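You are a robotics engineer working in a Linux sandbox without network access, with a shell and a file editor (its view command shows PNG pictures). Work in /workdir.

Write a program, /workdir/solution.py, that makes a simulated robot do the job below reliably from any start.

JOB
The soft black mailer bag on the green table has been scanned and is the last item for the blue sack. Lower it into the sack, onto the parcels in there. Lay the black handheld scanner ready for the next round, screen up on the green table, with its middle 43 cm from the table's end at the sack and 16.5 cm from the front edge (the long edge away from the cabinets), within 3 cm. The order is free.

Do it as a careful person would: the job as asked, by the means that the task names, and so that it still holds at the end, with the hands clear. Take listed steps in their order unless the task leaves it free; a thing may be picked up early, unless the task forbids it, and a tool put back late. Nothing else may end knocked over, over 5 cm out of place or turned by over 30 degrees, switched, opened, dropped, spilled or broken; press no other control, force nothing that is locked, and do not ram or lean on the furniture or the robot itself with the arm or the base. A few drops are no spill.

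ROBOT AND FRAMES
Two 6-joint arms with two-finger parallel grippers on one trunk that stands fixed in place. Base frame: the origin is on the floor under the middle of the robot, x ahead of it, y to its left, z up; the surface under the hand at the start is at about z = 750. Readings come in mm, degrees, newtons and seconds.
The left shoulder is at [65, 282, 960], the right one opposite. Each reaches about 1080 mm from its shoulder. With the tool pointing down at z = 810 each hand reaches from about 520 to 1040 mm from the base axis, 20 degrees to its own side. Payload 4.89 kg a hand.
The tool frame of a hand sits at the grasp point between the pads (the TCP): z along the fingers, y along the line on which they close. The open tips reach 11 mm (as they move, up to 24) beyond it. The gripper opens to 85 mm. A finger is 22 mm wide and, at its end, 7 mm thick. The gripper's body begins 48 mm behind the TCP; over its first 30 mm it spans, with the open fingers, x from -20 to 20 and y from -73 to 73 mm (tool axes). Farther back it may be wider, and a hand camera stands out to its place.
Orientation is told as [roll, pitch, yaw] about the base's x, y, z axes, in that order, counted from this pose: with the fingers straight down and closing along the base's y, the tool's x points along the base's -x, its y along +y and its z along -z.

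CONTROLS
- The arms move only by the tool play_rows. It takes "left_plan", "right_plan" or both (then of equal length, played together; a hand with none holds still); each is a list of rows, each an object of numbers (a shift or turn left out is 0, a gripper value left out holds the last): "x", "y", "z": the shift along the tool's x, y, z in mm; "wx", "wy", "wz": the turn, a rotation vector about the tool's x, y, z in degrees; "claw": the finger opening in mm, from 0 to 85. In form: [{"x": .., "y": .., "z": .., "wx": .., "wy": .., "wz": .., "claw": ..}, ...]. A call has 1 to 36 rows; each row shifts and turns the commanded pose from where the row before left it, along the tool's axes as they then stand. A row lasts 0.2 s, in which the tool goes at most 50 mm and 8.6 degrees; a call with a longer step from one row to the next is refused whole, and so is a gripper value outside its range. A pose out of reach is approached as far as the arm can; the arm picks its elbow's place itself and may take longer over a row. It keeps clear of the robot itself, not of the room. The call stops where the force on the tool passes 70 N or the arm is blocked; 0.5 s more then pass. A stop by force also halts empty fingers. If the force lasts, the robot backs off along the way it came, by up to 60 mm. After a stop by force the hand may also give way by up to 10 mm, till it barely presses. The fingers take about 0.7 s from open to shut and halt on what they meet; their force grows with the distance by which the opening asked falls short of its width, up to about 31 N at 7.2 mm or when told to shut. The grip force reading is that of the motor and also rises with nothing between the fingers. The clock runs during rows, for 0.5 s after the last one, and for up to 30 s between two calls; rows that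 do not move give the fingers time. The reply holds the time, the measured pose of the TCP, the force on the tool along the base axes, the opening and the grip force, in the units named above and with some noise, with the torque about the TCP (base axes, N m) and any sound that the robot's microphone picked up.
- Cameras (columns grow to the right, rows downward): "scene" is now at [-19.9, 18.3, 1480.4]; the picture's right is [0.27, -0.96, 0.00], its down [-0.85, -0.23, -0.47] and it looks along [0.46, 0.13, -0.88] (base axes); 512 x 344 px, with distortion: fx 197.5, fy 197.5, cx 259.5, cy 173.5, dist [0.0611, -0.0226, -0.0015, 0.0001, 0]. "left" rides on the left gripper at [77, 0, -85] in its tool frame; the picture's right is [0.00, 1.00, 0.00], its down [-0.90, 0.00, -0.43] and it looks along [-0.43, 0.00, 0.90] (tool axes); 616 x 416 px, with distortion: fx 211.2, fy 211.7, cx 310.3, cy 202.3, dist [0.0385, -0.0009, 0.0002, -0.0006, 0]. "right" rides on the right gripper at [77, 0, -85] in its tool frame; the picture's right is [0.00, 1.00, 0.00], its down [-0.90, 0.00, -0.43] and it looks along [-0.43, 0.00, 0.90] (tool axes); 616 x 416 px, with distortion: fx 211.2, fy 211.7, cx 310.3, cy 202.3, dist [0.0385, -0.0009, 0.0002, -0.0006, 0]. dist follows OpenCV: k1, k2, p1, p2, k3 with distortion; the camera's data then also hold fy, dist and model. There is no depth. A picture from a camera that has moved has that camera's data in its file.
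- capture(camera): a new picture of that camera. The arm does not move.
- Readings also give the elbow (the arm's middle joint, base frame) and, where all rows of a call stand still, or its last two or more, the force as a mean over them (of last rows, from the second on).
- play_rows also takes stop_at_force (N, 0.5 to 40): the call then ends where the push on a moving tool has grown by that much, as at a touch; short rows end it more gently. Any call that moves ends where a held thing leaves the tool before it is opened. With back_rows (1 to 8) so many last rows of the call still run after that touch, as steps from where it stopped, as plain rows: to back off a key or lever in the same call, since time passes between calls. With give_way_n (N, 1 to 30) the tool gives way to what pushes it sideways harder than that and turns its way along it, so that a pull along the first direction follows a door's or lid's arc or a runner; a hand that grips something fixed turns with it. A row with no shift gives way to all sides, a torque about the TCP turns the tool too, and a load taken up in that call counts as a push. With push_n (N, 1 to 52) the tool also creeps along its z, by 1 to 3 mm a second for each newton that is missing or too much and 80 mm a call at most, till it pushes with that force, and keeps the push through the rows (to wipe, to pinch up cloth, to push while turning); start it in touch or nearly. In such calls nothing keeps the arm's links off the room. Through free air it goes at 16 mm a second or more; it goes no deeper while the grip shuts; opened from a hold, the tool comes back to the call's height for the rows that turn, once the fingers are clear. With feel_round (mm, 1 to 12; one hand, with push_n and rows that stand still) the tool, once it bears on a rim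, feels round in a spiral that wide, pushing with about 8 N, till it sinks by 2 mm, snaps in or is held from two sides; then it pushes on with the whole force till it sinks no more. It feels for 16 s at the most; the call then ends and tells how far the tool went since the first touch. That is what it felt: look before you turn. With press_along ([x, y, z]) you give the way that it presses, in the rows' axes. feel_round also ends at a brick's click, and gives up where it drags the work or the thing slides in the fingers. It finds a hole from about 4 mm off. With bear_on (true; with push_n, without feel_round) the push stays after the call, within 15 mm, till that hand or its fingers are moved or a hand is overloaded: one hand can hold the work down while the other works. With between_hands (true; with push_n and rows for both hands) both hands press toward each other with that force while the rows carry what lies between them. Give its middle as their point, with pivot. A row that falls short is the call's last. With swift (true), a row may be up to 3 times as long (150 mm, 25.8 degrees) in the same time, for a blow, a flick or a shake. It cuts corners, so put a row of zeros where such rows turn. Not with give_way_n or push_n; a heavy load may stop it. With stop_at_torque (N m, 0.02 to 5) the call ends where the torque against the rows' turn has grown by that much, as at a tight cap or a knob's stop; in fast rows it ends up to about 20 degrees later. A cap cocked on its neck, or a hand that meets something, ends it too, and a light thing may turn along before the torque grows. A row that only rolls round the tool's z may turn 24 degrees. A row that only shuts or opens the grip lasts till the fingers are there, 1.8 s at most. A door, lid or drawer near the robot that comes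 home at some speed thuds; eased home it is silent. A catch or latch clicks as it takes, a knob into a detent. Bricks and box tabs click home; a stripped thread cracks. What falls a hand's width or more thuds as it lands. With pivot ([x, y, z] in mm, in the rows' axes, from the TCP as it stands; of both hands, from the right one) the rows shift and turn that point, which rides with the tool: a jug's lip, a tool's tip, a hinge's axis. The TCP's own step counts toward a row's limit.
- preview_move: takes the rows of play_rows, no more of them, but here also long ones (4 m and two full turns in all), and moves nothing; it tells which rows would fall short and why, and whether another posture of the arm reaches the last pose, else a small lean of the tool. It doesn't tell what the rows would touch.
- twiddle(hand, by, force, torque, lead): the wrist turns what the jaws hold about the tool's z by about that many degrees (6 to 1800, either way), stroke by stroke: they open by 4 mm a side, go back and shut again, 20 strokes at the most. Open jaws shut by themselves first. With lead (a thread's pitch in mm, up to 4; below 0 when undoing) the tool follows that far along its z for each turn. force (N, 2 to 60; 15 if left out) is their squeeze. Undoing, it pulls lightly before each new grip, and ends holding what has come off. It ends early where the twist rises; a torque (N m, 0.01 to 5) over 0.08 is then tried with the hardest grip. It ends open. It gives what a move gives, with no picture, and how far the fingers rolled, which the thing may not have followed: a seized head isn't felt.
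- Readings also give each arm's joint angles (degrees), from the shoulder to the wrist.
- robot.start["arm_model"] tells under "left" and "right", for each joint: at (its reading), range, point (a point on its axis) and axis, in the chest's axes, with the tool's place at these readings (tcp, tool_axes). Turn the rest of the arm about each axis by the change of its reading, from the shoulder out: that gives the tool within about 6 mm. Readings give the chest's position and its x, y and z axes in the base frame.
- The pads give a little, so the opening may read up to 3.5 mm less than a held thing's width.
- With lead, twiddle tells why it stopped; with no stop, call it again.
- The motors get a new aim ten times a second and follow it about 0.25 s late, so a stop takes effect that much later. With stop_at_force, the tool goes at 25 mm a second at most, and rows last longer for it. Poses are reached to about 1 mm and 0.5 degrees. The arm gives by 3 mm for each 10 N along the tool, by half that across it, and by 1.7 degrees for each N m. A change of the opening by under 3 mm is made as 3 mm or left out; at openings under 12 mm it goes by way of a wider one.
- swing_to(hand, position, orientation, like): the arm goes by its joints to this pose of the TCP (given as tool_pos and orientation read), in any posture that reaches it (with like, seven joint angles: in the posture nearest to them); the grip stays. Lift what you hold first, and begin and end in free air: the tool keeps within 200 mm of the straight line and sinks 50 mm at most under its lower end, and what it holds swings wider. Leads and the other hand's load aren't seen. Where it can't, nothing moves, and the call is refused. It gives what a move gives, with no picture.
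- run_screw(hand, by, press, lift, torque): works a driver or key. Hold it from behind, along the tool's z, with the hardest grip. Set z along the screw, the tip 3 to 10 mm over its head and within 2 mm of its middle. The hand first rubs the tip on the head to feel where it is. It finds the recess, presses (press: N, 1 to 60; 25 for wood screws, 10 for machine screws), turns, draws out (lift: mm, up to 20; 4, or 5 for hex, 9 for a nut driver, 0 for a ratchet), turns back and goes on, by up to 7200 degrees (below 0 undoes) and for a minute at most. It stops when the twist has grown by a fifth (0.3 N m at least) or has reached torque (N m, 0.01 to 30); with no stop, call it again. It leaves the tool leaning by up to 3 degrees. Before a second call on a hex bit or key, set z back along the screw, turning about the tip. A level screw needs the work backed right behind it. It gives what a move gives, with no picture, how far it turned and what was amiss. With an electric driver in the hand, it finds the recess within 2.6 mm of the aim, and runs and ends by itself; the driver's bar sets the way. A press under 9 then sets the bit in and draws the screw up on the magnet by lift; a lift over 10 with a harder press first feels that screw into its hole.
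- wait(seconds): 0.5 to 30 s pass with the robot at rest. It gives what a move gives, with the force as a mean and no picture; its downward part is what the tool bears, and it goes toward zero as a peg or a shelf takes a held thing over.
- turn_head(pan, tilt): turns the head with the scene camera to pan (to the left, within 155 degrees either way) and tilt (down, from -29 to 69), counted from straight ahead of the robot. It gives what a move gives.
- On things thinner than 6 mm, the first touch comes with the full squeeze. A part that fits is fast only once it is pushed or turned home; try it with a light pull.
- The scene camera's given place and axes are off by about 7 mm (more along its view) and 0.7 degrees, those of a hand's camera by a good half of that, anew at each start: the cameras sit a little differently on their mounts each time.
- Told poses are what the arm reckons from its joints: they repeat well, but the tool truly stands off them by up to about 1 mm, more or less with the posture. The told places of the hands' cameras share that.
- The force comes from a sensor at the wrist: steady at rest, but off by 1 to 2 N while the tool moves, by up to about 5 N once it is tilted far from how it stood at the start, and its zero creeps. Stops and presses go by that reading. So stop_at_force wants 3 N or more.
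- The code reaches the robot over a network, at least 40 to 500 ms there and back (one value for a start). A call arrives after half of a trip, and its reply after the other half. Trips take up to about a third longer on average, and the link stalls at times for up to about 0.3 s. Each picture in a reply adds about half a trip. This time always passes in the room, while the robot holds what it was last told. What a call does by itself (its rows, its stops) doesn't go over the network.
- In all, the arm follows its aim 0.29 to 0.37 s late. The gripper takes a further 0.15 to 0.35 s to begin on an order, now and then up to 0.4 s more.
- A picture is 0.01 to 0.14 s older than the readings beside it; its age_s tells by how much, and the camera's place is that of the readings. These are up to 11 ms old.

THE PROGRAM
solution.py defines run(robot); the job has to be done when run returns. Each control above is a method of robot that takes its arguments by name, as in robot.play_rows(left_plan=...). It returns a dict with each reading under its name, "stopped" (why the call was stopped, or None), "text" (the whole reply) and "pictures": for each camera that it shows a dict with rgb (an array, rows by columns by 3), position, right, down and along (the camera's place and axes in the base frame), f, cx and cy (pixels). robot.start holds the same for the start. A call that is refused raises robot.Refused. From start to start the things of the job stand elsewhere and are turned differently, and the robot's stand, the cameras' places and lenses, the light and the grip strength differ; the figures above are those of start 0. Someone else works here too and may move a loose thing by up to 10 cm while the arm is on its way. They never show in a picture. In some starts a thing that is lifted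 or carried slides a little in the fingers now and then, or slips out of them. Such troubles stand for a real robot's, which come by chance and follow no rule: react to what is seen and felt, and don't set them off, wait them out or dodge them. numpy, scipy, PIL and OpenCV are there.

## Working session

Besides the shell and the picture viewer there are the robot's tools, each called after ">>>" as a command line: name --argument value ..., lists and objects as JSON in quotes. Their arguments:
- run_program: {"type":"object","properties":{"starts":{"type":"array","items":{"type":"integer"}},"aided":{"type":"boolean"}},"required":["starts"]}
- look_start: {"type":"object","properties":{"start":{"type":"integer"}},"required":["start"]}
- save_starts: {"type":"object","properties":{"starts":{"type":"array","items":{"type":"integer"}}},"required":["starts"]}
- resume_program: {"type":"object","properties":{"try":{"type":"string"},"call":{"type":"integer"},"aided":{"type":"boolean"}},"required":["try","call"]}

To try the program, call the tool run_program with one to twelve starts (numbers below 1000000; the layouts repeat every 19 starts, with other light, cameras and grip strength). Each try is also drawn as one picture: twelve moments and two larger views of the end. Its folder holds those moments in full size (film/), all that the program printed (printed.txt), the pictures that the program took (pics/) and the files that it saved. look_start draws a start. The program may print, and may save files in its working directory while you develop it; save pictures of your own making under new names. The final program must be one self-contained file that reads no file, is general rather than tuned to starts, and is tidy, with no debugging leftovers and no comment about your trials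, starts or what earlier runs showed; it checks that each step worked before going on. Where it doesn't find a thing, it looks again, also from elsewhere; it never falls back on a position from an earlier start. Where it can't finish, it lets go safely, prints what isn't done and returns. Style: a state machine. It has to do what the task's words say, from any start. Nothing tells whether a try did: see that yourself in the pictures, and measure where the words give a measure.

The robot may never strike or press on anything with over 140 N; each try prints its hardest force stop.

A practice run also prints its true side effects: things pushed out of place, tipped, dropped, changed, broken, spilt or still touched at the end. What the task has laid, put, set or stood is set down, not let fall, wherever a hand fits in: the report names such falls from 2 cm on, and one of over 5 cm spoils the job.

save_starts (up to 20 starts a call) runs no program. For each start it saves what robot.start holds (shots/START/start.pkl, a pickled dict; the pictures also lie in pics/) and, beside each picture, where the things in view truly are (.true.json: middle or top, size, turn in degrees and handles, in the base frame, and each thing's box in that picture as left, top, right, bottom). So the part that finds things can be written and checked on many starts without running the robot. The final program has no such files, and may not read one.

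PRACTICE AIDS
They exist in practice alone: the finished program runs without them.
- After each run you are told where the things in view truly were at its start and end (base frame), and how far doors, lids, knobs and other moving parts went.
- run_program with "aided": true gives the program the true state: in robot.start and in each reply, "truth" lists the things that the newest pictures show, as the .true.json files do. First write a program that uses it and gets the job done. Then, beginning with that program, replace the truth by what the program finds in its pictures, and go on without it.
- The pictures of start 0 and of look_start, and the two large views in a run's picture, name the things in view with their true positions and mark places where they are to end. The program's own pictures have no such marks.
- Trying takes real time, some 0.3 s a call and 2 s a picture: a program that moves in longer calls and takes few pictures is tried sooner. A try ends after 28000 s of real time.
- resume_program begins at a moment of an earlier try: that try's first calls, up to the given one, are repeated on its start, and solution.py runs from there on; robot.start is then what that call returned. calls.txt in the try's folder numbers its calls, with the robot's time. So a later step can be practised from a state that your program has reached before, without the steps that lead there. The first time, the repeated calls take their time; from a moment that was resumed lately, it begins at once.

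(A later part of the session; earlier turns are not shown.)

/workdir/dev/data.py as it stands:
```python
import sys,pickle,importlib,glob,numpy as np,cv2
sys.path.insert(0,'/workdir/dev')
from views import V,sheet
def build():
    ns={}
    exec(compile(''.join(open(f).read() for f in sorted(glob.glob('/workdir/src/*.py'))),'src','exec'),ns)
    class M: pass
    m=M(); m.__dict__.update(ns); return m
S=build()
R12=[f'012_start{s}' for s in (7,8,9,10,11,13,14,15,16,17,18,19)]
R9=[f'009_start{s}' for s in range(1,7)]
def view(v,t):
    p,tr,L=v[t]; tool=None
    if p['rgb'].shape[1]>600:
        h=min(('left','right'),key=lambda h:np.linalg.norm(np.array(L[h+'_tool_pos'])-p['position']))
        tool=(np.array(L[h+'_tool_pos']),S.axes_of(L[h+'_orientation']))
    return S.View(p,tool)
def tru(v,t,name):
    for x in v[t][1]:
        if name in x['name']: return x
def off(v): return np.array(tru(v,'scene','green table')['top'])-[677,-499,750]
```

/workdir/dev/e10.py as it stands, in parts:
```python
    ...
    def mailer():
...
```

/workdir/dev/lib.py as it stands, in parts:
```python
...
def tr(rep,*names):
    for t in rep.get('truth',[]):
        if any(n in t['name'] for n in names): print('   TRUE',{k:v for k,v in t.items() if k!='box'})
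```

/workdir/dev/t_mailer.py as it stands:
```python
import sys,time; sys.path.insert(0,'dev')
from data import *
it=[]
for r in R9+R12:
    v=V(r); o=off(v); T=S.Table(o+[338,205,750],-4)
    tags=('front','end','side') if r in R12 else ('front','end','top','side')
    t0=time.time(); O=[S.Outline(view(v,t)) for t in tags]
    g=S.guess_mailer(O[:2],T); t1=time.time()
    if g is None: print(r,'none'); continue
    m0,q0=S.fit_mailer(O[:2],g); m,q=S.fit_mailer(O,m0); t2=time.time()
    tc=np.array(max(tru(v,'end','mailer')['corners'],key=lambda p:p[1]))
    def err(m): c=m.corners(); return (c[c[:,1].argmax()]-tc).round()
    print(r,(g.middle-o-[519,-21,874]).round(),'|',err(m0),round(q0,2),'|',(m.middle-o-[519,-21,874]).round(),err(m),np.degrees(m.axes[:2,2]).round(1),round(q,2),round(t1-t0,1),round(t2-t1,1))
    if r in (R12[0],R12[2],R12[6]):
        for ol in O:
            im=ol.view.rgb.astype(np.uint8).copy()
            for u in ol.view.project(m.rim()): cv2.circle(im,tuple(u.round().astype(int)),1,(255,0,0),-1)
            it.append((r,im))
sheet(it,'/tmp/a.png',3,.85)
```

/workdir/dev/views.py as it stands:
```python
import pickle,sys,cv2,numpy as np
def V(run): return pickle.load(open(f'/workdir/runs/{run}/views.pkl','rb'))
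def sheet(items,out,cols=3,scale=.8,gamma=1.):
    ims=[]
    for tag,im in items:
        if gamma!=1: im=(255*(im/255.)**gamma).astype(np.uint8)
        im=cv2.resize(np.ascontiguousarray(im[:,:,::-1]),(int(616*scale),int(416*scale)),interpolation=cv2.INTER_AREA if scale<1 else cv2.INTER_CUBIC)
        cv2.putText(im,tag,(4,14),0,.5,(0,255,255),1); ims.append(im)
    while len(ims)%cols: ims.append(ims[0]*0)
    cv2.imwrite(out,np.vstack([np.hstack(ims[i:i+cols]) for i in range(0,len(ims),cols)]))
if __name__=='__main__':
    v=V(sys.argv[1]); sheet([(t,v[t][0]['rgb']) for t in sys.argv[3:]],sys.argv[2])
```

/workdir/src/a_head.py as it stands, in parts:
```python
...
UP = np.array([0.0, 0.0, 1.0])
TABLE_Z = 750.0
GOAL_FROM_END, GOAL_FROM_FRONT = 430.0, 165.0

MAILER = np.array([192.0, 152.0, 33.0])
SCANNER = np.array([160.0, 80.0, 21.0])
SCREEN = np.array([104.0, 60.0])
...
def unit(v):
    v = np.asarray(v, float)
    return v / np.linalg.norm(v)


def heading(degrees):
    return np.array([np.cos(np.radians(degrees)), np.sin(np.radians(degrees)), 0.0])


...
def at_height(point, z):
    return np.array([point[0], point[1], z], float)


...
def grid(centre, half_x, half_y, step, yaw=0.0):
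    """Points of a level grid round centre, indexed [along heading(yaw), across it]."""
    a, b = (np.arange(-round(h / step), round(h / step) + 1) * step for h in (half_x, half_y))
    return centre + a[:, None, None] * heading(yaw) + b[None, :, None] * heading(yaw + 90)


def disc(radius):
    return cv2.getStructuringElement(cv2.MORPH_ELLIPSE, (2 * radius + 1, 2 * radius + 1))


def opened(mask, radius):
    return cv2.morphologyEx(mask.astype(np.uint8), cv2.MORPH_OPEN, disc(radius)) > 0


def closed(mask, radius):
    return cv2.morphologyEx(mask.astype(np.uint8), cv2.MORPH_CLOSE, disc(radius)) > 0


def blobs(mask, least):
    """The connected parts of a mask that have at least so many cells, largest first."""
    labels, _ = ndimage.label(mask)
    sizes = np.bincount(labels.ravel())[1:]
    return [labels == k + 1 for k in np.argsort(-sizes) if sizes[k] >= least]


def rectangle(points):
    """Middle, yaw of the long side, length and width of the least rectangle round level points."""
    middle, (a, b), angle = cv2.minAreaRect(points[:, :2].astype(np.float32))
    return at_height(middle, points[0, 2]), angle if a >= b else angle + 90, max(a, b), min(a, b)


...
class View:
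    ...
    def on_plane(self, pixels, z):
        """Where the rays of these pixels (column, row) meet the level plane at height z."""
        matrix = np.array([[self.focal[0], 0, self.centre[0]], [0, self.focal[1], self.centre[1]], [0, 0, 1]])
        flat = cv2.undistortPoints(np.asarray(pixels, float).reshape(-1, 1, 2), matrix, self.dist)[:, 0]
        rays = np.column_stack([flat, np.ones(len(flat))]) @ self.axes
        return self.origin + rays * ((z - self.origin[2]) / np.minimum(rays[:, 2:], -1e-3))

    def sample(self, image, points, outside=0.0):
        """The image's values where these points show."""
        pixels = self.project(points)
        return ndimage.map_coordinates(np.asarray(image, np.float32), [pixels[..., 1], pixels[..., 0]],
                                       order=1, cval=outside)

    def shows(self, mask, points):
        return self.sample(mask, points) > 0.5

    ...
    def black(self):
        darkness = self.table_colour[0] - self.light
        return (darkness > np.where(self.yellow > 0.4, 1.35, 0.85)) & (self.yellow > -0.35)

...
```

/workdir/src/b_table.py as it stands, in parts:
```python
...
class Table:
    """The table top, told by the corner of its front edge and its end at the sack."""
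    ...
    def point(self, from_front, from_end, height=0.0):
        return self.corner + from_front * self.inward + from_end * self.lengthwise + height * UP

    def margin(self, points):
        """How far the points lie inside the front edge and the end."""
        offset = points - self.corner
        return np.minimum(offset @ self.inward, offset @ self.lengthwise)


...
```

```bash
cd /workdir && cat > src/c_mailer.py <<'E'
# ---------------------------------------------------------------- finding the mailer

class Mailer:
    """The mailer as a pillow: its middle, and its long, short and upward axes as columns."""

    SIGNS = np.array([[1, 1, 0], [-1, 1, 0], [-1, -1, 0], [1, -1, 0]])
    PER_SIDE = 14

    def __init__(self, middle, axes):
        self.middle, self.axes = middle, axes

    def corners(self, size=MAILER):
        return self.middle + (self.SIGNS * size / 2) @ self.axes.T

    def seam(self):
        """Points along the seam that runs round the bag, and the seam's direction at each."""
        corners = self.corners(MAILER_SEAM) - SEAM_DROOP * self.axes[:, 2]
        sides = np.roll(corners, -1, axis=0) - corners
        share = np.linspace(0.12, 0.88, self.PER_SIDE)[:, None]
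        return (np.vstack([c + share * s for c, s in zip(corners, sides)]),
                np.repeat(sides, self.PER_SIDE, axis=0))

    def moved(self, change):
        """Shifted by change[:3] and turned by change[3:], in mm at 100 mm from the middle."""
        return Mailer(self.middle + change[:3], Rotation.from_rotvec(change[3:] / 100).as_matrix() @ self.axes)


class Outline:
    """The black shapes in a view, as each pixel's distance from their border (below 0 inside)."""

    def __init__(self, view):
        self.view = view
        self.mask = opened(ndimage.binary_fill_holes(closed(view.black() & view.seen, 3)), 2)
        self.distance = ndimage.distance_transform_edt(~self.mask) - ndimage.distance_transform_edt(self.mask)
        self.seen = ndimage.binary_erosion(view.seen, iterations=4)

    def misfit(self, mailer):
        """How far (mm) the mailer's contour lies outside the black shape, along its seam."""
        points, along = mailer.seam()
        ray = points - self.view.origin
        outward = np.cross(ray, along)
        slant = (outward / np.linalg.norm(outward, axis=1, keepdims=True)) @ mailer.axes[:, 2]
        mm_per_pixel = ray @ self.view.axes[2] / self.view.focal[0]
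        return self.view.sample(self.distance, points) * mm_per_pixel + BULGE * np.maximum(slant, 0)


E
sed -i 's/^MAILER = .*/MAILER = np.array([192.0, 152.0, 33.0])\nMAILER_SEAM, SEAM_DROOP, BULGE = np.array([210.0, 148.0, 0.0]), 6.0, 15.0/' src/a_head.py
cat > dev/t_shape.py <<'E'
import sys,time; sys.path.insert(0,'dev')
from data import *
from scipy.optimize import least_squares
np.set_printoptions(linewidth=200)
D=[]
for r in R9+R12:
    v=V(r); o=off(v); c=np.array(tru(v,'end','mailer')['corners']); mid=c.mean(0)
    L=S.unit(c[1]+c[0]-c[2]-c[3]); L[2]=0; m=S.Mailer(mid,np.column_stack([L,np.cross(S.UP,L),S.UP]))
    for t in ('front','end','side','top','m0'):
        if t not in v or v[t][0]['rgb'].shape[1]<600: continue
        ol=S.Outline(view(v,t)); D.append((ol,m,ol.view.shows(ol.seen,m.seam()[0]),t+r[:3]))
G=S.Outline.misfit.__globals__
p,al=m.seam(); ray=p-ol.view.origin; print('outward check',np.sign(np.sum(np.cross(ray,al)*(p-m.middle),1)).mean())
def res(x):
    G['MAILER_SEAM']=np.array([x[0],x[1],0]); G['SEAM_DROOP']=x[2]; G['BULGE']=x[3]
    return np.concatenate([o.misfit(m)[s] for o,m,s,_ in D])
f=least_squares(res,[210,148,6,15],loss='cauchy',f_scale=4); print(f.x,np.median(np.abs(f.fun)))
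res(f.x); rows={}
for o,m,s,k in D:
    e=o.misfit(m); e[~s]=np.nan; rows.setdefault(k,[]).append(e)
import warnings; warnings.simplefilter('ignore')
for k,x in rows.items():
    x=np.nanmedian(np.array(x),0).reshape(4,14)[:,[0,3,7,10,13]]; print(k.ljust(9),' | '.join(' '.join('%3.0f'%a for a in s) for s in x))
E
python3 dev/t_shape.py
```

```text
outward check 1.0
[216.04159754 149.8674646    4.63344617   1.56832554] 3.9199374468048505
front009  -19 -12 -13 -11 -11 |  -5  -5  -2  -4  -5 |   3   6 nan nan nan | nan nan nan   5   1
end009      1   3   4   3   4 |  -2  -2   3  -1   4 |  -5  -6  -6 nan nan | nan nan nan   3  -2
side009    -1   4   3 nan nan | nan nan nan nan nan |  55  33  10  10  -8 |  -6  -3  -4  -3  -7
top009     -2   2   2   2   3 |  14   7   3   2  -3 |   1  -1  -1  -1  -2 |   2   3   3   4  -0
front012  -10  -5  -6  -5  -6 |  -6  -5  -0  -4  -6 |  -3   1   1   2   0 |   5   6   9   6   0
end012     -2   1   3   3   3 |  -2  -4   3  -2   4 |  -3  -3  -3  -3  -1 | nan nan   1   4  -2
side012    -2   2   3   3 nan | nan nan nan  11  12 |  -0  22   3   4  -4 |  -3   0  -0   1  -4
m0012      -6  -2  -2  -2  -0 |  -4  -3   2  -2  -5 |  -1   1  -1  -1  -1 | nan   5   4   5   1
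```

```bash
cd /workdir && sed -i 's/^MAILER_SEAM, SEAM_DROOP, BULGE = .*/MAILER_SEAM, SEAM_DROOP, BULGE = np.array([215.0, 150.0, 0.0]), 4.0, 4.0/' src/a_head.py && cat >> src/c_mailer.py <<'E'
def guess_mailer(outlines, table):
    """A level first guess: the height at which the views' black shapes overlap as a mailer would."""
    best, step = (None, 0.6), 5
    for height in range(15, 220, 10):
        points = grid(table.point(350, 300, height), 400, 400, step, table.yaw)
        seen = np.array([o.view.shows(o.view.seen, points) for o in outlines])
        black = np.array([o.view.shows(o.mask, points) for o in outlines])
        agreed = (black.sum(0) >= 2) & (black | ~seen).all(0) & (table.margin(points) > -70)
        for blob in blobs(opened(agreed, 4), 0.4 * MAILER[0] * MAILER[1] / step ** 2):
            middle, yaw, length, width = rectangle(points[blob])
            fill = blob.sum() * step ** 2 / max(length, MAILER_SEAM[0]) / max(width, MAILER_SEAM[1])
            if fill > best[1]:
                best = Mailer(middle, np.column_stack([heading(yaw), heading(yaw + 90), UP])), fill
    return best[0]


def fit_mailer(outlines, mailer, stiffness=(0, 0, 0, 3, 3, 0)):
    """The pose that fits the outlines best, and the share of the visible seam that lies on them."""
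    for tolerance in (10.0, 5.0):
        seen = [o.view.shows(o.seen, mailer.seam()[0]) for o in outlines]

        def misfits(change):
            return np.concatenate([o.misfit(mailer.moved(change))[s] for o, s in zip(outlines, seen)])

        def residuals(change):
            return np.r_[tolerance * np.arctan(misfits(change) / tolerance), change * stiffness]

        def slopes(change):
            return np.column_stack([residuals(change + d) - residuals(change - d) for d in 0.5 * np.eye(6)])

        change = least_squares(residuals, np.zeros(6), slopes, x_scale=10.0, max_nfev=25).x
        close = np.abs(misfits(change)) < 9
        mailer = mailer.moved(change)
    return mailer, close.mean() if len(close) > 24 else 0.0


E
sed -i 's/m.rim()/m.seam()[0]/' dev/t_mailer.py; python3 dev/t_mailer.py
```

```text
009_start1 [-1. -4. -9.] | [-1. -6. -0.] 0.93 | [ 5. -4. -4.] [ 1. -4. -4.] [ 1.1 -0.3] 0.85 0.2 0.6
009_start2 [-0.  5.  1.] | [-6.  3. 14.] 0.95 | [2. 3. 2.] [0. 2. 2.] [ 2.7 -1.3] 0.85 0.3 0.4
009_start3 [-3.  1.  1.] | [-8.  2.  9.] 1.0 | [-2.  1.  3.] [-3. -1.  3.] [ 3.4 -1.4] 0.89 0.2 0.5
009_start4 [ 1.  1. -9.] | [-1. -0.  7.] 0.9 | [6. 2. 1.] [3. 1. 1.] [ 2.1 -0.9] 0.84 0.2 0.4
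009_start5 [-3. -1.  1.] | [-7. -2.  6.] 1.0 | [-3. -3.  6.] [-6. -3.  3.] [2.4 0.5] 0.92 0.2 0.3
009_start6 [-0.  2. -9.] | [-8.  1. 10.] 0.83 | [ 4. -2. -3.] [ 2. -2. -4.] [ 1.9 -0.6] 0.82 0.2 0.4
012_start7 [4. 2. 1.] | [ 2. -0.  6.] 0.99 | [6. 3. 3.] [3. 2. 4.] [ 1.1 -1.2] 0.91 0.2 0.3
012_start8 [-0. -1.  1.] | [-1. -2.  8.] 0.97 | [ 3. -2.  8.] [ 1. -2.  9.] [ 1.3 -1.1] 0.93 0.2 0.5
012_start9 [  3.   2. -19.] | [-2. -1. -3.] 0.99 | [ 1.  0. -6.] [-1. -0. -3.] [ 1.2 -1.7] 0.94 0.2 0.4
012_start10 [-2.  0. -9.] | [-7. -4.  4.] 0.88 | [ 1. -0.  2.] [-1. -1.  4.] [ 1.6 -1.6] 0.84 0.2 0.3
012_start11 [ 2. -2. -9.] | [-1. -3. -2.] 0.95 | [ 2. -2. -4.] [-1. -2. -2.] [ 0.5 -1.6] 0.93 0.2 0.4
012_start13 [-1.  4. -9.] | [-3.  2.  1.] 1.0 | [-0.  2. -0.] [-2.  1.  2.] [ 1.6 -2.1] 0.95 0.2 0.3
012_start14 [-2. -4. -9.] | [-11.  -8.   0.] 0.79 | [ 4. -1. -1.] [ 1. -2. -1.] [ 0.6 -0.2] 0.78 0.2 0.4
012_start15 [-6. -2. -9.] | [-12.  -3.  -3.] 1.0 | [-8. -3. -0.] [-11.  -3.  -2.] [1.  0.4] 0.97 0.2 0.3
012_start16 [-2.  2.  1.] | [-7. -1. 12.] 0.95 | [-1.  2. 10.] [-3.  1. 12.] [ 0.8 -1.2] 0.92 0.2 0.3
012_start17 [  1.   5. -19.] | [-3.  1. -1.] 1.0 | [-0.  3. -6.] [-3.  2. -2.] [ 0.7 -2.4] 0.97 0.2 0.2
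012_start18 [7. 5. 1.] | [1. 3. 8.] 0.75 | [4. 2. 8.] [2. 1. 9.] [ 1.5 -1.4] 0.78 0.2 0.3
012_start19 [ 3.  3. -9.] | [0. 0. 1.] 0.99 | [ 3.  2. -0.] [1. 1. 1.] [ 1.3 -1.4] 0.93 0.2 0.4
```

```bash
cd /workdir && cat > src/d_sack.py <<'E'
# ---------------------------------------------------------------- finding the sack and the parcels in it

def pixels_of(mask):
    return np.argwhere(mask)[:, ::-1]


def find_sack(view, table, height):
    """Middle of the largest blue thing of a sack's size beyond the table's end, taken at that height."""
    for blob in blobs(opened(view.blue(), 2), 600):
        middle, _, length, width = rectangle(view.on_plane(pixels_of(blob)[::3], height))
        if 100 < (table.corner - middle) @ table.lengthwise < 700 and 250 < width and length < 1000:
            return middle
    return None


def pile_mask(view):
    """The parcels as seen from above: the largest patch that the sack's blue encloses."""
    blue = closed(view.blue(), 2)
    enclosed = opened(ndimage.binary_fill_holes(blue) & ~blue, 3)
    found = blobs(enclosed, 900)
    return ndimage.binary_fill_holes(found[0]) if found else None


def height_map(views, middle, step=4):
    """Points on the pile's top round middle, by matching the views, and which of them are sure."""
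    heights = np.arange(80.0, 480.0, 6)
    flat = grid(at_height(middle, 0), 200, 200, step)
    costs = []
    for z in heights:
        layers = np.array([v.sample(v.light, flat + z * UP, np.nan) for v in views])
        known = np.isfinite(layers).all(0)
        layers = np.nan_to_num(layers)
        weight = np.maximum(ndimage.gaussian_filter(known * 1.0, 3), 1e-3)
        detail = known * (layers - ndimage.gaussian_filter(layers * known, (0, 3, 3)) / weight)
        clash = ndimage.gaussian_filter(detail.var(0), 2.5)
        texture = ndimage.gaussian_filter((detail ** 2).mean(0), 2.5)
        costs.append(np.where(known, (clash + 1e-4) / (texture + 1e-4), 1.0))
    costs = np.array(costs)
    points = flat + heights[costs.argmin(0)][..., None] * UP
    return points, costs.min(0) < 0.5


def landing_spot(views, middle):
    """The point of the pile near its middle round which the parcels are most even, or None."""
    points, sure = height_map(views, middle)
    for view in views:
        pile = pile_mask(view)
        if pile is not None:
            sure &= view.shows(pile, points)
    best = None, 0.35
    for centre in grid(middle, 110, 110, 6).reshape(-1, 3):
        offset = (points - centre)[..., :2]
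        near = np.linalg.norm(offset, axis=-1) < 80
        if sure[near].mean() < 0.4:
            continue
        z = points[near & sure][:, 2]
        terms = np.column_stack([np.ones(len(z)), offset[near & sure]])
        plane = np.array([np.median(z), 0, 0])
        for tolerance in (30, 18, 12):
            even = np.abs(z - terms @ plane) < tolerance
            plane = np.linalg.lstsq(terms[even], z[even], rcond=None)[0]
        jutting = np.sum(z - terms @ plane > 25)
        score = (even.sum() - jutting) / near.sum() - (np.linalg.norm((centre - middle)[:2]) / 200) ** 2
        if score > best[1] and np.linalg.norm(plane[1:]) < 0.45:
            best = at_height(centre, plane[0]), score
    return best


E
cat > dev/t_sack.py <<'E'
import sys,time; sys.path.insert(0,'dev')
from data import *
it=[]
for r in R12:
    v=V(r); o=off(v); T=S.Table(o+[338,205,750],-4)
    a=S.find_sack(view(v,'scene'),T,450); w=view(v,'sack'); b=S.find_sack(w,T,630)
    pm=S.pile_mask(w); mid=S.rectangle(w.on_plane(S.pixels_of(pm),230))[0] if pm is not None else None
    vs=[view(v,'in%d'%k) for k in range(3)]
    pm2=S.pile_mask(vs[2]); mid2=S.rectangle(vs[2].on_plane(S.pixels_of(pm2),230))
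    t0=time.time(); L,sc=S.landing_spot(vs,b)
    print(r,(a-o).round()[:2],(b-o).round()[:2],(mid-o).round()[:2],(mid2[0]-o).round()[:2],np.round(mid2[1:]),'|',(L-o).round() if L is not None else None,round(sc,2),round(time.time()-t0,1))
    P,sure=S.height_map(vs,b)
    col=cv2.applyColorMap(np.clip((P[::-1,::-1,2]-80)/400*255,0,255).astype(np.uint8),cv2.COLORMAP_TURBO)[:,:,::-1]*sure[::-1,::-1,None]
    im=(255*(vs[2].rgb/255)**.6).astype(np.uint8); im[pm2^S.ndimage.binary_erosion(pm2)]=(255,0,0)
    im[116:,:300]=cv2.resize(col.astype(np.uint8),(300,300),interpolation=cv2.INTER_NEAREST)
    it.append((r,im))
sheet(it,'/tmp/a.png',4,.62)
E
python3 dev/t_sack.py
```

```text
Traceback (most recent call last):
  File "/workdir/dev/t_sack.py", line 9, in <module>
    pm2=S.pile_mask(vs[2]); mid2=S.rectangle(vs[2].on_plane(S.pixels_of(pm2),230))
                                             ~~~~~~~~~~~~~~^^^^^^^^^^^^^^^^^^^^^^
  File "src", line 127, in on_plane
cv2.error: OpenCV(4.12.0) /io/opencv/modules/calib3d/src/undistort.dispatch.cpp:347: error: (-215:Assertion failed) CV_IS_MAT(_src) && CV_IS_MAT(_dst) && (_src->rows == 1 || _src->cols == 1) && (_dst->rows == 1 || _dst->cols == 1) && _src->cols + _src->rows - 1 == _dst->rows + _dst->cols - 1 && (CV_MAT_TYPE(_src->type) == CV_32FC2 || CV_MAT_TYPE(_src->type) == CV_64FC2) && (CV_MAT_TYPE(_dst->type) == CV_32FC2 || CV_MAT_TYPE(_dst->type) == CV_64FC2) in function 'cvUndistortPointsInternal'
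```

View /tmp/a.png

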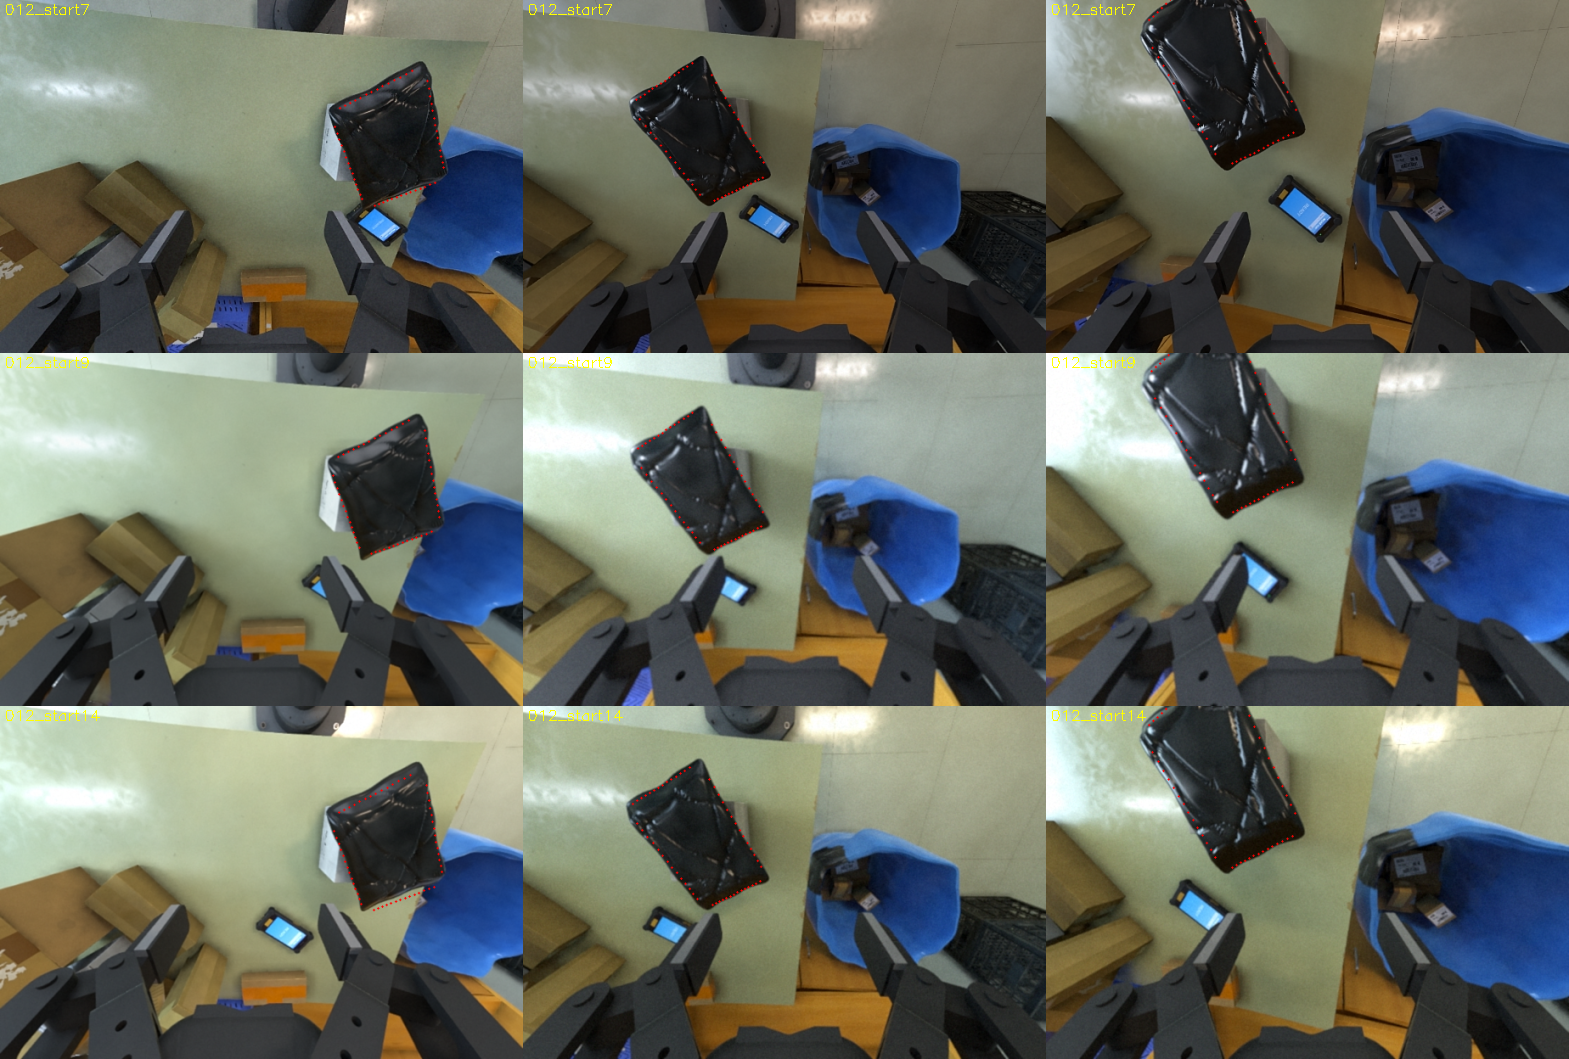

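```bash
cd /workdir && sed -i 's/np.asarray(pixels, float).reshape(-1, 1, 2)/np.ascontiguousarray(pixels, float).reshape(-1, 1, 2)/' src/a_head.py && python3 dev/t_sack.py
```

```text
Traceback (most recent call last):
  File "/workdir/dev/t_sack.py", line 9, in <module>
    pm2=S.pile_mask(vs[2]); mid2=S.rectangle(vs[2].on_plane(S.pixels_of(pm2),230))
                                             ~~~~~~~~~~~~~~^^^^^^^^^^^^^^^^^^^^^^
  File "src", line 127, in on_plane
cv2.error: OpenCV(4.12.0) /io/opencv/modules/calib3d/src/undistort.dispatch.cpp:347: error: (-215:Assertion failed) CV_IS_MAT(_src) && CV_IS_MAT(_dst) && (_src->rows == 1 || _src->cols == 1) && (_dst->rows == 1 || _dst->cols == 1) && _src->cols + _src->rows - 1 == _dst->rows + _dst->cols - 1 && (CV_MAT_TYPE(_src->type) == CV_32FC2 || CV_MAT_TYPE(_src->type) == CV_64FC2) && (CV_MAT_TYPE(_dst->type) == CV_32FC2 || CV_MAT_TYPE(_dst->type) == CV_64FC2) in function 'cvUndistortPointsInternal'
```

```bash
cd /workdir && python3 - <<'E'
import sys; sys.path.insert(0,'dev')
from data import *
it=[]
for r in (R12[0],R12[2],R12[10]):
    v=V(r)
    for t in('sack','in2','laid'):
        w=view(v,t); it.append((r[4:]+t,(255*(w.rgb/255)**.6).astype(np.uint8)))
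    w=view(v,'in2'); it.append(('yellow',cv2.applyColorMap(np.clip((w.yellow+1)/2*255,0,255).astype(np.uint8),cv2.COLORMAP_TURBO)[:,:,::-1]*w.seen[...,None]))
    print([(round(float(w.yellow[y,x]),2),round(float(w.green[y,x]),2)) for x,y in((100,100),(200,100),(240,60),(300,20),(300,75),(280,60),(350,100),(300,150),(450,100))])
sheet(it,'/tmp/a.png',4,.62)
E
```

```text
[(-0.6, 0.64), (-0.64, 0.48), (-0.56, 0.38), (-0.58, 0.2), (-0.19, 0.06), (0.3, -0.24), (-0.09, -0.11), (0.39, -0.31), (-0.75, 0.58)]
[(-0.7, 0.71), (-0.69, 0.42), (-0.57, 0.52), (-0.49, 0.14), (-0.2, 0.12), (0.22, -0.16), (-0.18, -0.04), (0.28, -0.22), (-0.7, 0.55)]
[(-0.59, 0.66), (-0.61, 0.44), (-0.46, 0.34), (-0.51, 0.19), (-0.16, 0.1), (0.32, -0.17), (-0.12, -0.04), (0.37, -0.24), (-0.68, 0.57)]
```

View /tmp/a.png

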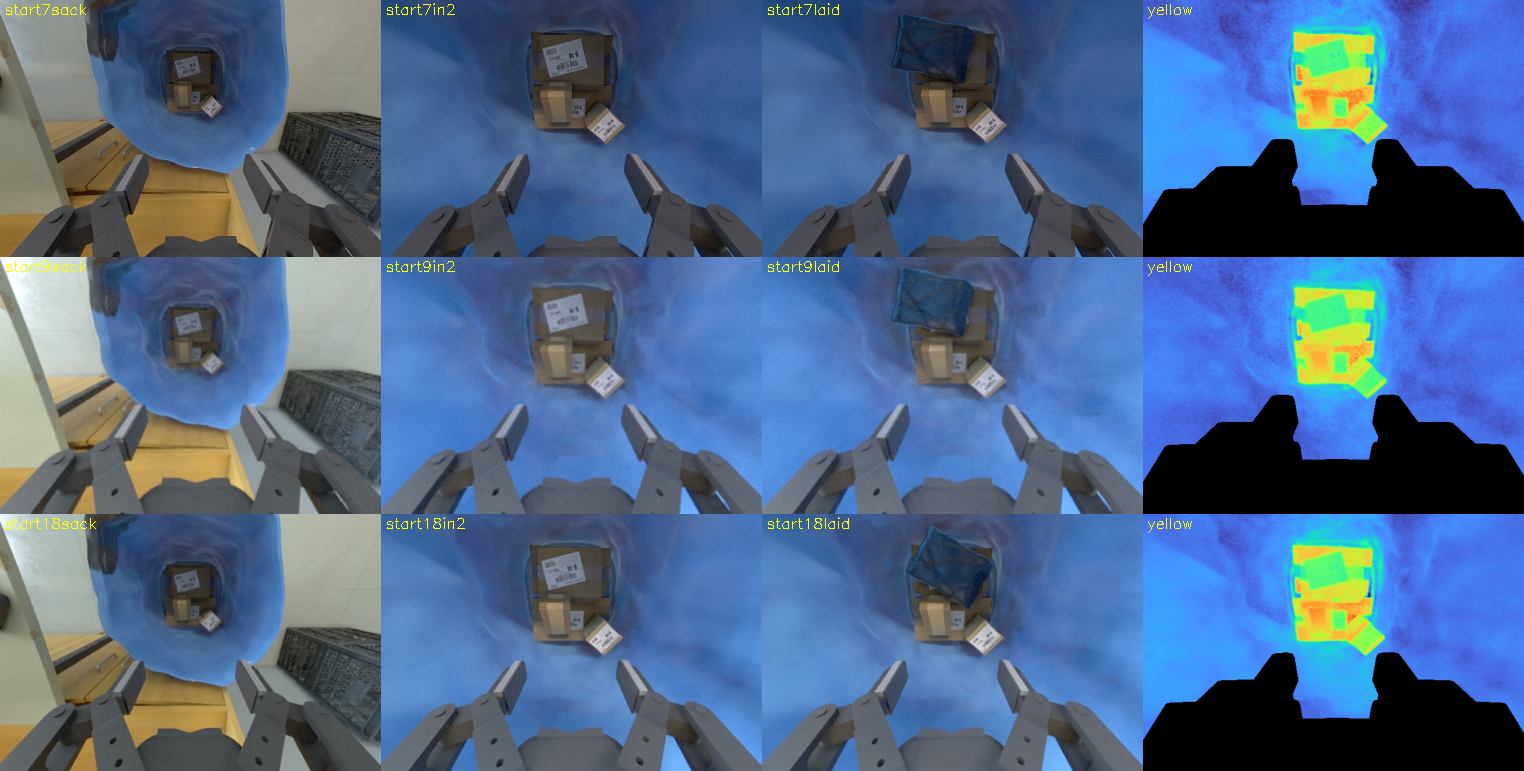

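```bash
cd /workdir && python3 - <<'E'
s=open('src/d_sack.py').read()
old=s[s.index("def pile_mask"):s.index("def height_map")]
new='''def find_pile(view, near):
    """Middle of the parcels that show against the sack's blue within a sack's radius of near."""
    step = 4
    points = grid(at_height(near, PILE_Z), 320, 320, step)
    plain = view.shows(view.seen & (view.yellow > -0.05), points)
    walls = closed(view.shows(view.yellow < -0.3, points), 2)
    for blob in blobs(opened(closed(plain, 6), 3), (150 / step) ** 2):
        middle, _, length, _ = rectangle(points[blob])
        hull = cv2.fillConvexPoly(np.zeros(blob.shape, np.uint8), cv2.convexHull(pixels_of(blob)), 1)
        ring = (cv2.dilate(hull, disc(14)) > 0) & ~(cv2.dilate(hull, disc(8)) > 0)
        if length < 520 and walls[ring].mean() > 0.6:
            return middle
    return None


'''
s=s.replace(old,new)
old=s[s.index("    for view in views:\n        pile"):s.index("    best = None, 0.35")]
s=s.replace(old,"    sure &= np.mean([v.sample(v.yellow, points) for v in views], axis=0) > -0.33\n")
open('src/d_sack.py','w').write(s)
s=open('src/a_head.py').read()
s=s.replace("GOAL_FROM_END,","PILE_Z = 230.0\nGOAL_FROM_END,",1)
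open('src/a_head.py','w').write(s)
E
cat > dev/t_sack.py <<'E'
import sys,time; sys.path.insert(0,'dev')
from data import *
it=[]
for r in R12:
    v=V(r); o=off(v); T=S.Table(o+[338,205,750],-4)
    a=S.find_sack(view(v,'scene'),T,450); w=view(v,'sack'); b=S.find_pile(w,a)
    vs=[view(v,'in%d'%k) for k in range(3)]
    b2=S.find_pile(vs[2],b)
    t0=time.time(); L,sc=S.landing_spot(vs,b)
    print(r,(a-o).round()[:2],(b-o).round()[:2],(b2-o).round()[:2],'|',(L-o).round() if L is not None else None,round(sc,2),round(time.time()-t0,1))
    P,sure=S.height_map(vs,b)
    col=cv2.applyColorMap(np.clip((P[::-1,::-1,2]-80)/400*255,0,255).astype(np.uint8),cv2.COLORMAP_TURBO)[:,:,::-1]*sure[::-1,::-1,None]
    it.append(cv2.resize(col.astype(np.uint8),(202,202),interpolation=cv2.INTER_NEAREST)[:,:,::-1])
cv2.imwrite('/tmp/a.png',np.vstack([np.hstack(it[:6]),np.hstack(it[6:])]))
E
python3 dev/t_sack.py
```

```text
012_start7 [929. 523.] [825. 475.] [862. 474.] | [741. 475. 246.] 0.77 0.8Traceback (most recent call last):
  File "/workdir/dev/t_sack.py", line 6, in <module>
    a=S.find_sack(view(v,'scene'),T,450); w=view(v,'sack'); b=S.find_pile(w,a)
                                                              ~~~~~~~~~~~^^^^^
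  File "src", line 335, in find_pile
  File "src", line 49, in at_height
TypeError: 'NoneType' object is not subscriptable
```

```bash
cd /workdir && python3 - <<'E'
import sys; sys.path.insert(0,'dev')
from data import *
it=[]
for r in R9+R12:
    v=V(r); o=off(v); w=view(v,'scene'); out=[]
    for blob in S.blobs(S.opened(w.blue(),2),600):
        P=w.on_plane(S.pixels_of(blob)[::3],450); m,_,l,wd=S.rectangle(P); out.append(((m-o).round()[:2].tolist(),(np.median(P,0)-o).round()[:2].tolist(),round(l),round(wd)))
    print(r,out[:2])
    if r in (R12[1],R12[2],R12[5]):
        im=w.rgb.astype(np.uint8).copy(); im[S.opened(w.blue(),2)]=(255,0,255); it.append((r,im))
sheet(it,'/tmp/a.png',3,.7)
E
```

```text
009_start1 [([876.0, 562.0], [854.0, 510.0], 909, 633)]
009_start2 [([933.0, 529.0], [903.0, 571.0], 926, 618)]
009_start3 [([881.0, 561.0], [862.0, 517.0], 873, 642)]
009_start4 [([853.0, 583.0], [859.0, 549.0], 947, 619)]
009_start5 [([867.0, 556.0], [846.0, 510.0], 919, 632)]
009_start6 [([887.0, 595.0], [881.0, 554.0], 960, 637)]
012_start7 [([929.0, 523.0], [898.0, 564.0], 910, 617)]
012_start8 [([893.0, 493.0], [873.0, 557.0], 1007, 621)]
012_start9 [([871.0, 592.0], [847.0, 543.0], 937, 629)]
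012_start10 [([880.0, 547.0], [859.0, 501.0], 973, 612)]
012_start11 [([883.0, 572.0], [885.0, 539.0], 963, 618)]
012_start13 [([859.0, 562.0], [844.0, 517.0], 902, 615)]
012_start14 [([876.0, 566.0], [892.0, 541.0], 998, 610)]
012_start15 [([870.0, 567.0], [877.0, 535.0], 940, 618)]
012_start16 [([849.0, 485.0], [834.0, 546.0], 933, 587)]
012_start17 [([852.0, 554.0], [844.0, 517.0], 829, 623)]
012_start18 [([893.0, 493.0], [871.0, 532.0], 906, 603)]
012_start19 [([892.0, 583.0], [888.0, 542.0], 940, 630)]
```

View /tmp/a.png

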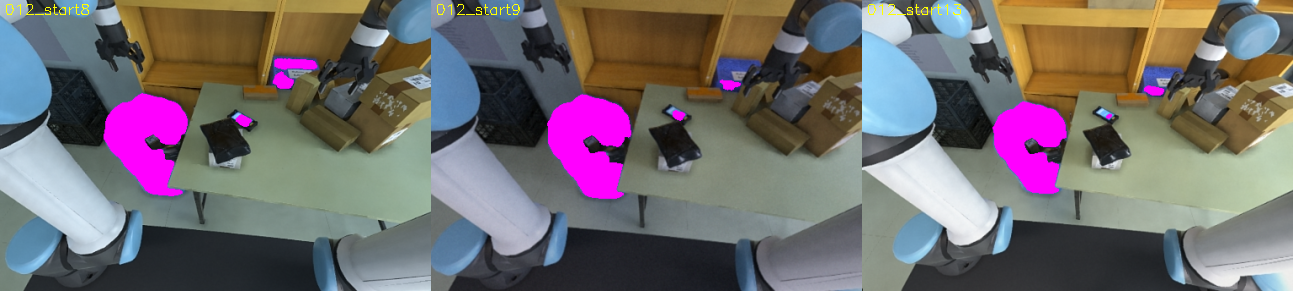

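```bash
cd /workdir && python3 - <<'E'
s=open('src/d_sack.py').read()
old=s[s.index("def find_sack"):s.index("def find_pile")]
new='''def find_sack(view, table):
    """Rough middle of the largest blue thing of a sack's size beyond the table's end."""
    for blob in blobs(opened(view.blue(), 2), 600):
        points = view.on_plane(pixels_of(blob)[::3], SACK_Z)
        middle, (_, _, length, width) = np.median(points, axis=0), rectangle(points)
        if 100 < (table.corner - middle) @ table.lengthwise < 700 and width > 250 and length < 1300:
            return middle
    return None


'''
s=s.replace(old,new).replace("closed(plain, 6)","closed(plain, 10)")
open('src/d_sack.py','w').write(s)
s=open('src/a_head.py').read()
s=s.replace("PILE_Z = 230.0","SACK_Z, PILE_Z = 540.0, 230.0",1)
open('src/a_head.py','w').write(s)
E
sed -i "s/,T,450)/,T)/" dev/t_sack.py; python3 dev/t_sack.py
```

```text
012_start7 [824. 512.] [836. 499.] [852. 505.] | [752. 499. 249.] 0.72 0.8
012_start8 [797. 505.] [827. 492.] [847. 496.] | [743. 456. 247.] 0.74 0.8
012_start9 [773. 502.] [826. 497.] [846. 499.] | [742. 461. 243.] 0.75 0.7
012_start10 [780. 462.] [826. 497.] [846. 501.] | [748. 479. 249.] 0.81 0.8
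012_start11 [808. 489.] [822. 496.] [844. 500.] | [744. 478. 246.] 0.78 0.8
012_start13 [771. 477.] [824. 496.] [840. 500.] | [752. 490. 245.] 0.83 0.8
012_start14 [810. 491.] [831. 503.] [848. 508.] | [741. 485. 249.] 0.73 0.8
012_start15 [801. 485.] [811. 498.] [832. 501.] | [733. 486. 247.] 0.77 0.8
012_start16 [762. 496.] [827. 502.] [849. 506.] | [755. 490. 260.] 0.83 0.8
012_start17 [775. 477.] [822. 503.] [842. 511.] | [750. 503. 247.] 0.84 0.8
012_start18 [799. 491.] [831. 492.] [846. 499.] | [747. 486. 241.] 0.75 0.8
012_start19 [811. 496.] [832. 505.] [847. 509.] | [748. 505. 249.] 0.69 0.8
```

View /tmp/a.png

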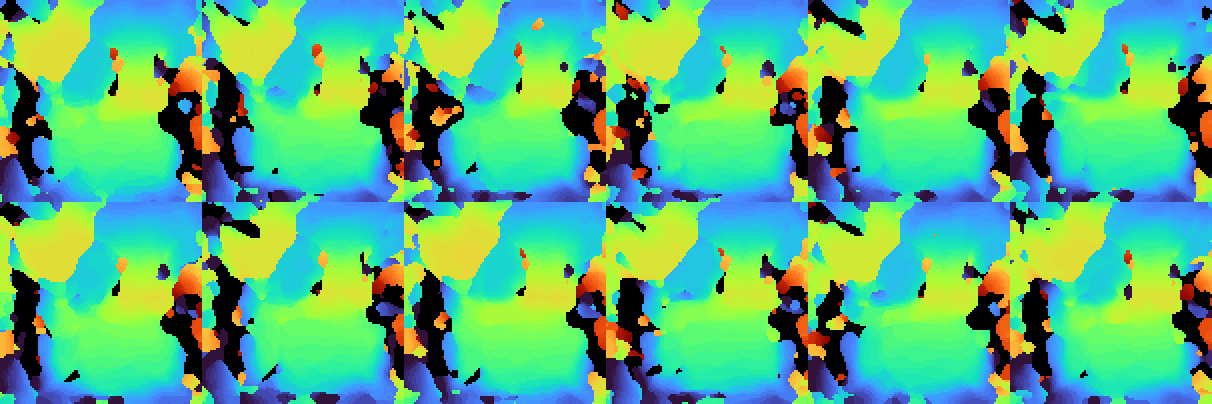

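```bash
cd /workdir && python3 - <<'E'
s=open('src/d_sack.py').read()
old=s[s.index("def landing_spot"):]
new='''def landing_spot(views, middle, yaw):
    """Where near the pile's middle the parcels offer the most even bed of the mailer's size, or None."""
    points, sure = height_map(views, middle)
    sure &= np.mean([v.sample(v.yellow, points) for v in views], axis=0) > -0.45
    best = None, 0.35
    for centre in grid(middle, 120, 120, 6).reshape(-1, 3):
        offset = (points - centre) @ np.column_stack([heading(yaw), heading(yaw + 90)])
        bed = (np.abs(offset) < 0.53 * MAILER[:2]).all(axis=-1)
        if sure[bed].mean() < 0.4:
            continue
        z = points[bed & sure][:, 2]
        terms = np.column_stack([np.ones(len(z)), offset[bed & sure]])
        plane = np.array([np.median(z), 0, 0])
        for tolerance in (35, 20, 12):
            weight = 1 / (1 + ((z - terms @ plane) / tolerance) ** 4)
            plane = np.linalg.lstsq(terms * weight[:, None], z * weight, rcond=None)[0]
        above = z - terms @ plane
        evenness = (np.exp(-(above / 15) ** 2).sum() - np.sum(above > 25)) / (4.5 * np.prod(MAILER[:2] / 8))
        score = evenness - (np.linalg.norm((centre - middle)[:2]) / 400) ** 2
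        if score > best[1] and np.linalg.norm(plane[1:]) < 0.45:
            best = at_height(centre, plane[0]), score
    return best


'''
s=s.replace(old,new).replace("/ (4.5 * np.prod(MAILER[:2] / 8))","/ max(bed.sum(), 1900)")
open('src/d_sack.py','w').write(s)
E
sed -i "s/landing_spot(vs,b)/landing_spot(vs,b,90)/" dev/t_sack.py; python3 dev/t_sack.py
```

```text
012_start7 [824. 512.] [836. 499.] [852. 505.] | [734. 481. 243.] 0.75 1.4
012_start8 [797. 505.] [827. 492.] [847. 496.] | [737. 474. 243.] 0.74 1.4
012_start9 [773. 502.] [826. 497.] [846. 499.] | [736. 479. 238.] 0.71 1.3
012_start10 [780. 462.] [826. 497.] [846. 501.] | [736. 479. 243.] 0.78 1.3
012_start11 [808. 489.] [822. 496.] [844. 500.] | [732. 478. 239.] 0.76 1.3
012_start13 [771. 477.] [824. 496.] [840. 500.] | [746. 490. 241.] 0.78 1.3
012_start14 [810. 491.] [831. 503.] [848. 508.] | [729. 485. 243.] 0.73 1.3
012_start15 [801. 485.] [811. 498.] [832. 501.] | [721. 468. 243.] 0.74 1.4
012_start16 [762. 496.] [827. 502.] [849. 506.] | [737. 472. 252.] 0.78 1.4
012_start17 [775. 477.] [822. 503.] [842. 511.] | [732. 485. 240.] 0.8 1.3
012_start18 [799. 491.] [831. 492.] [846. 499.] | [741. 474. 238.] 0.73 1.3
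012_start19 [811. 496.] [832. 505.] [847. 509.] | [742. 487. 246.] 0.71 1.4
```

```bash
cd /workdir && cat > src/e_scanner.py <<'E'
# ---------------------------------------------------------------- finding the scanner

class Scanner:
    """The scanner lying screen up: its middle on the table, and the way from its key to its top."""

    def __init__(self, middle, yaw):
        self.middle, self.yaw = at_height(middle, TABLE_Z), yaw

    def covers(self, points, margin):
        offset = (points - self.middle) @ np.column_stack([heading(self.yaw), heading(self.yaw + 90)])
        return (np.abs(offset) < SCANNER[:2] / 2 + margin).all(axis=-1)


def find_scanner(view, table):
    """A lit screen of the scanner's size in a black case on the table, or None."""
    top = TABLE_Z + SCANNER[2]
    level = np.exp(view.table_colour[0])
    red, _, blue = np.moveaxis(view.rgb, -1, 0)
    azure = view.seen & (blue > min(1.1 * level, 200)) & (blue - red > 35) & (view.green > 0.12)
    best = None, 0.55
    for blob in blobs(opened(closed(azure, 2), 1), 40)[:12]:
        near = np.median(view.on_plane(pixels_of(blob), top), axis=0)
        if table.margin(near) < 0 or np.linalg.norm(near - view.origin) > 1500:
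            continue
        points = grid(near, 120, 120, 1)
        glow = view.sample(blue, points)
        lit = opened(closed(glow > 0.6 * np.median(blue[blob]), 1), 2)
        for screen in blobs(lit, 0.6 * SCREEN.prod()):
            middle, yaw, length, width = rectangle(points[screen])
            if np.abs(np.array([length, width]) / SCREEN - 1).max() > 0.22:
                continue
            face = grid(middle, 70, 36, 2, yaw)
            case = ~(np.abs(grid(np.zeros(3), 70, 36, 2)[..., :2]) < SCREEN / 2 + 3).all(axis=-1)
            score = np.mean(view.sample(blue, face)[case] < 0.5 * np.median(blue[blob]))
            keys = [view.sample(red - blue, grid(middle - way * 58 * heading(yaw), 8, 10, 1, yaw)).mean()
                    for way in (1, -1)]
            if score > best[1] and abs(keys[0] - keys[1]) > 6:
                yaw += 0 if keys[0] > keys[1] else 180
                best = Scanner(middle - SCREEN_OFFSET * heading(yaw), yaw), score
                DBG.append((length, width, score, keys))
    return best[0]


DBG = []
E
sed -i 's/^SCREEN = .*/SCREEN, SCREEN_OFFSET = np.array([104.0, 60.0]), 0.0/' src/a_head.py
cat > dev/t_scan.py <<'E'
import sys,time; sys.path.insert(0,'dev')
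from data import *
E={}
for r in R9+R12:
    v=V(r); o=off(v); T=S.Table(o+[338,205,750],-4); line=[]
    for t in ('scene','table','s01','s02','s03','s1','s2','s3','send'):
        if t not in v: continue
        w=view(v,t); sc=S.find_scanner(w,T); tr=tru(v,t,'handheld')
        if sc is None or tr is None: line.append(f'{t}:--'); continue
        a=S.heading(tr['yaw']+90); e=sc.middle-tr['centre']; d=(sc.yaw-tr['yaw']-90+180)%360-180
        line.append(f"{t}:{e@a:.0f},{e@np.cross(S.UP,a):.0f},{d:.0f}"); E.setdefault(t,[]).append((e@a,)+tuple(S.DBG[-1][:3])+(abs(S.DBG[-1][3][0]-S.DBG[-1][3][1]),))
    print(r,' '.join(line))
for t,x in E.items(): print(t,np.median(x,0).round(1),np.min(x,0).round(1),np.max(x,0).round(1))
E
python3 dev/t_scan.py
```

```text
009_start1 scene:2,3,-0 s1:3,5,0 s2:5,4,0 s3:5,4,0 send:4,4,0
009_start2 scene:22,-24,1 s1:5,-3,1 s2:4,-3,1 s3:4,-3,1
009_start3 scene:5,-12,1 s1:2,-1,1 s2:1,-1,1 s3:1,-1,1 send:2,-1,1
009_start4 scene:-2,9,0 s1:5,2,1 s2:4,1,1 s3:4,1,1 send:4,2,1
009_start5 scene:-1,-2,1 s1:-1,-6,1 s2:1,-5,1 s3:1,-5,1 send:4,-6,0
009_start6 scene:17,-12,-0 s1:2,-1,1 s2:2,-1,1 s3:2,-1,1 send:2,-1,-0
012_start7 scene:-- table:1,-3,0 s01:1,3,0 s02:-1,3,0 s03:-1,3,0 send:1,4,0
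012_start8 scene:8,-9,0 table:3,-1,-0 s01:0,-1,0 s02:-1,-1,0 s03:-1,-1,0 send:-0,-0,-0
012_start9 scene:15,21,-0 table:-3,-4,0 s01:2,6,0 s02:3,5,0 s03:3,5,0 send:2,5,0
012_start10 scene:1,-8,-0 table:-8,1,-0 s01:8,3,0 s02:7,3,-0 s03:5,1,-0 send:8,3,-1
012_start11 scene:-- table:-1,-7,-0 s01:-0,5,0 s02:0,5,0 s03:1,5,0 send:-0,5,-1
012_start13 scene:2,9,0 table:-1,3,0 s01:2,-2,0 s02:2,-2,0 s03:2,-2,0 send:3,-1,-0
012_start14 scene:8,-23,1 table:-9,-3,1 s01:6,8,1 s02:6,7,1 s03:6,7,1 send:5,8,-0
012_start15 scene:6,-17,2 table:1,5,1 s01:4,1,1 s02:6,1,1 s03:7,1,1 send:6,1,1
012_start16 scene:-14,26,1 table:2,3,0 s01:8,1,1 s02:5,1,0 s03:-- send:2,1,-1
012_start17 scene:-11,15,1 table:-- s01:3,2,0 s02:4,2,0 s03:4,2,0 send:3,4,-0
012_start18 scene:4,-2,1 table:-0,4,0 s01:6,-1,0 s02:6,-1,0 s03:6,-1,0 send:6,-0,-0
012_start19 scene:21,-21,1 table:1,-2,0 s01:-3,-0,0 s02:-3,-0,0 s03:-3,-0,0 send:-0,0,0
scene [  4.3 103.6  62.8   1.   30.5] [-14.1  99.9  60.2   0.9  20.9] [ 22.2 106.8  65.3   1.   43.3]
s1 [  2.5 102.8  59.8   1.   48.8] [-1.  97.8 56.8  1.  28.8] [  5.  104.3  60.9   1.   55.7]
s2 [  2.8 102.8  59.7   1.   30.9] [ 0.5 95.4 55.4  1.  24.5] [  4.9 106.   61.7   1.   43.7]
s3 [  2.8 102.7  59.6   1.   31.8] [ 0.8 95.6 55.6  1.  24.7] [  4.6 105.9  61.7   1.   44.2]
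send [  2.9 102.3  59.6   1.   61.2] [-0.4 98.  57.4  1.  40.7] [  8.4 105.   61.    1.   80. ]
table [ -0.2 102.6  60.2   1.   58.6] [ -8.9 101.6  59.1   1.   31.8] [  2.9 104.6  61.2   1.   65.1]
s01 [  2.7 102.3  59.6   1.   47.6] [-3.1 98.7 57.5  1.  25.3] [  7.7 107.2  62.4   1.   64. ]
s02 [  3.3 102.   59.3   1.   45.1] [-2.8 96.2 55.9  1.   6.7] [  7.3 108.8  63.3   1.   63.4]
s03 [  2.9 101.6  59.1   1.   41.4] [-2.6 95.  55.3  1.  20.2] [  6.5 108.8  62.9   1.   91.1]
```

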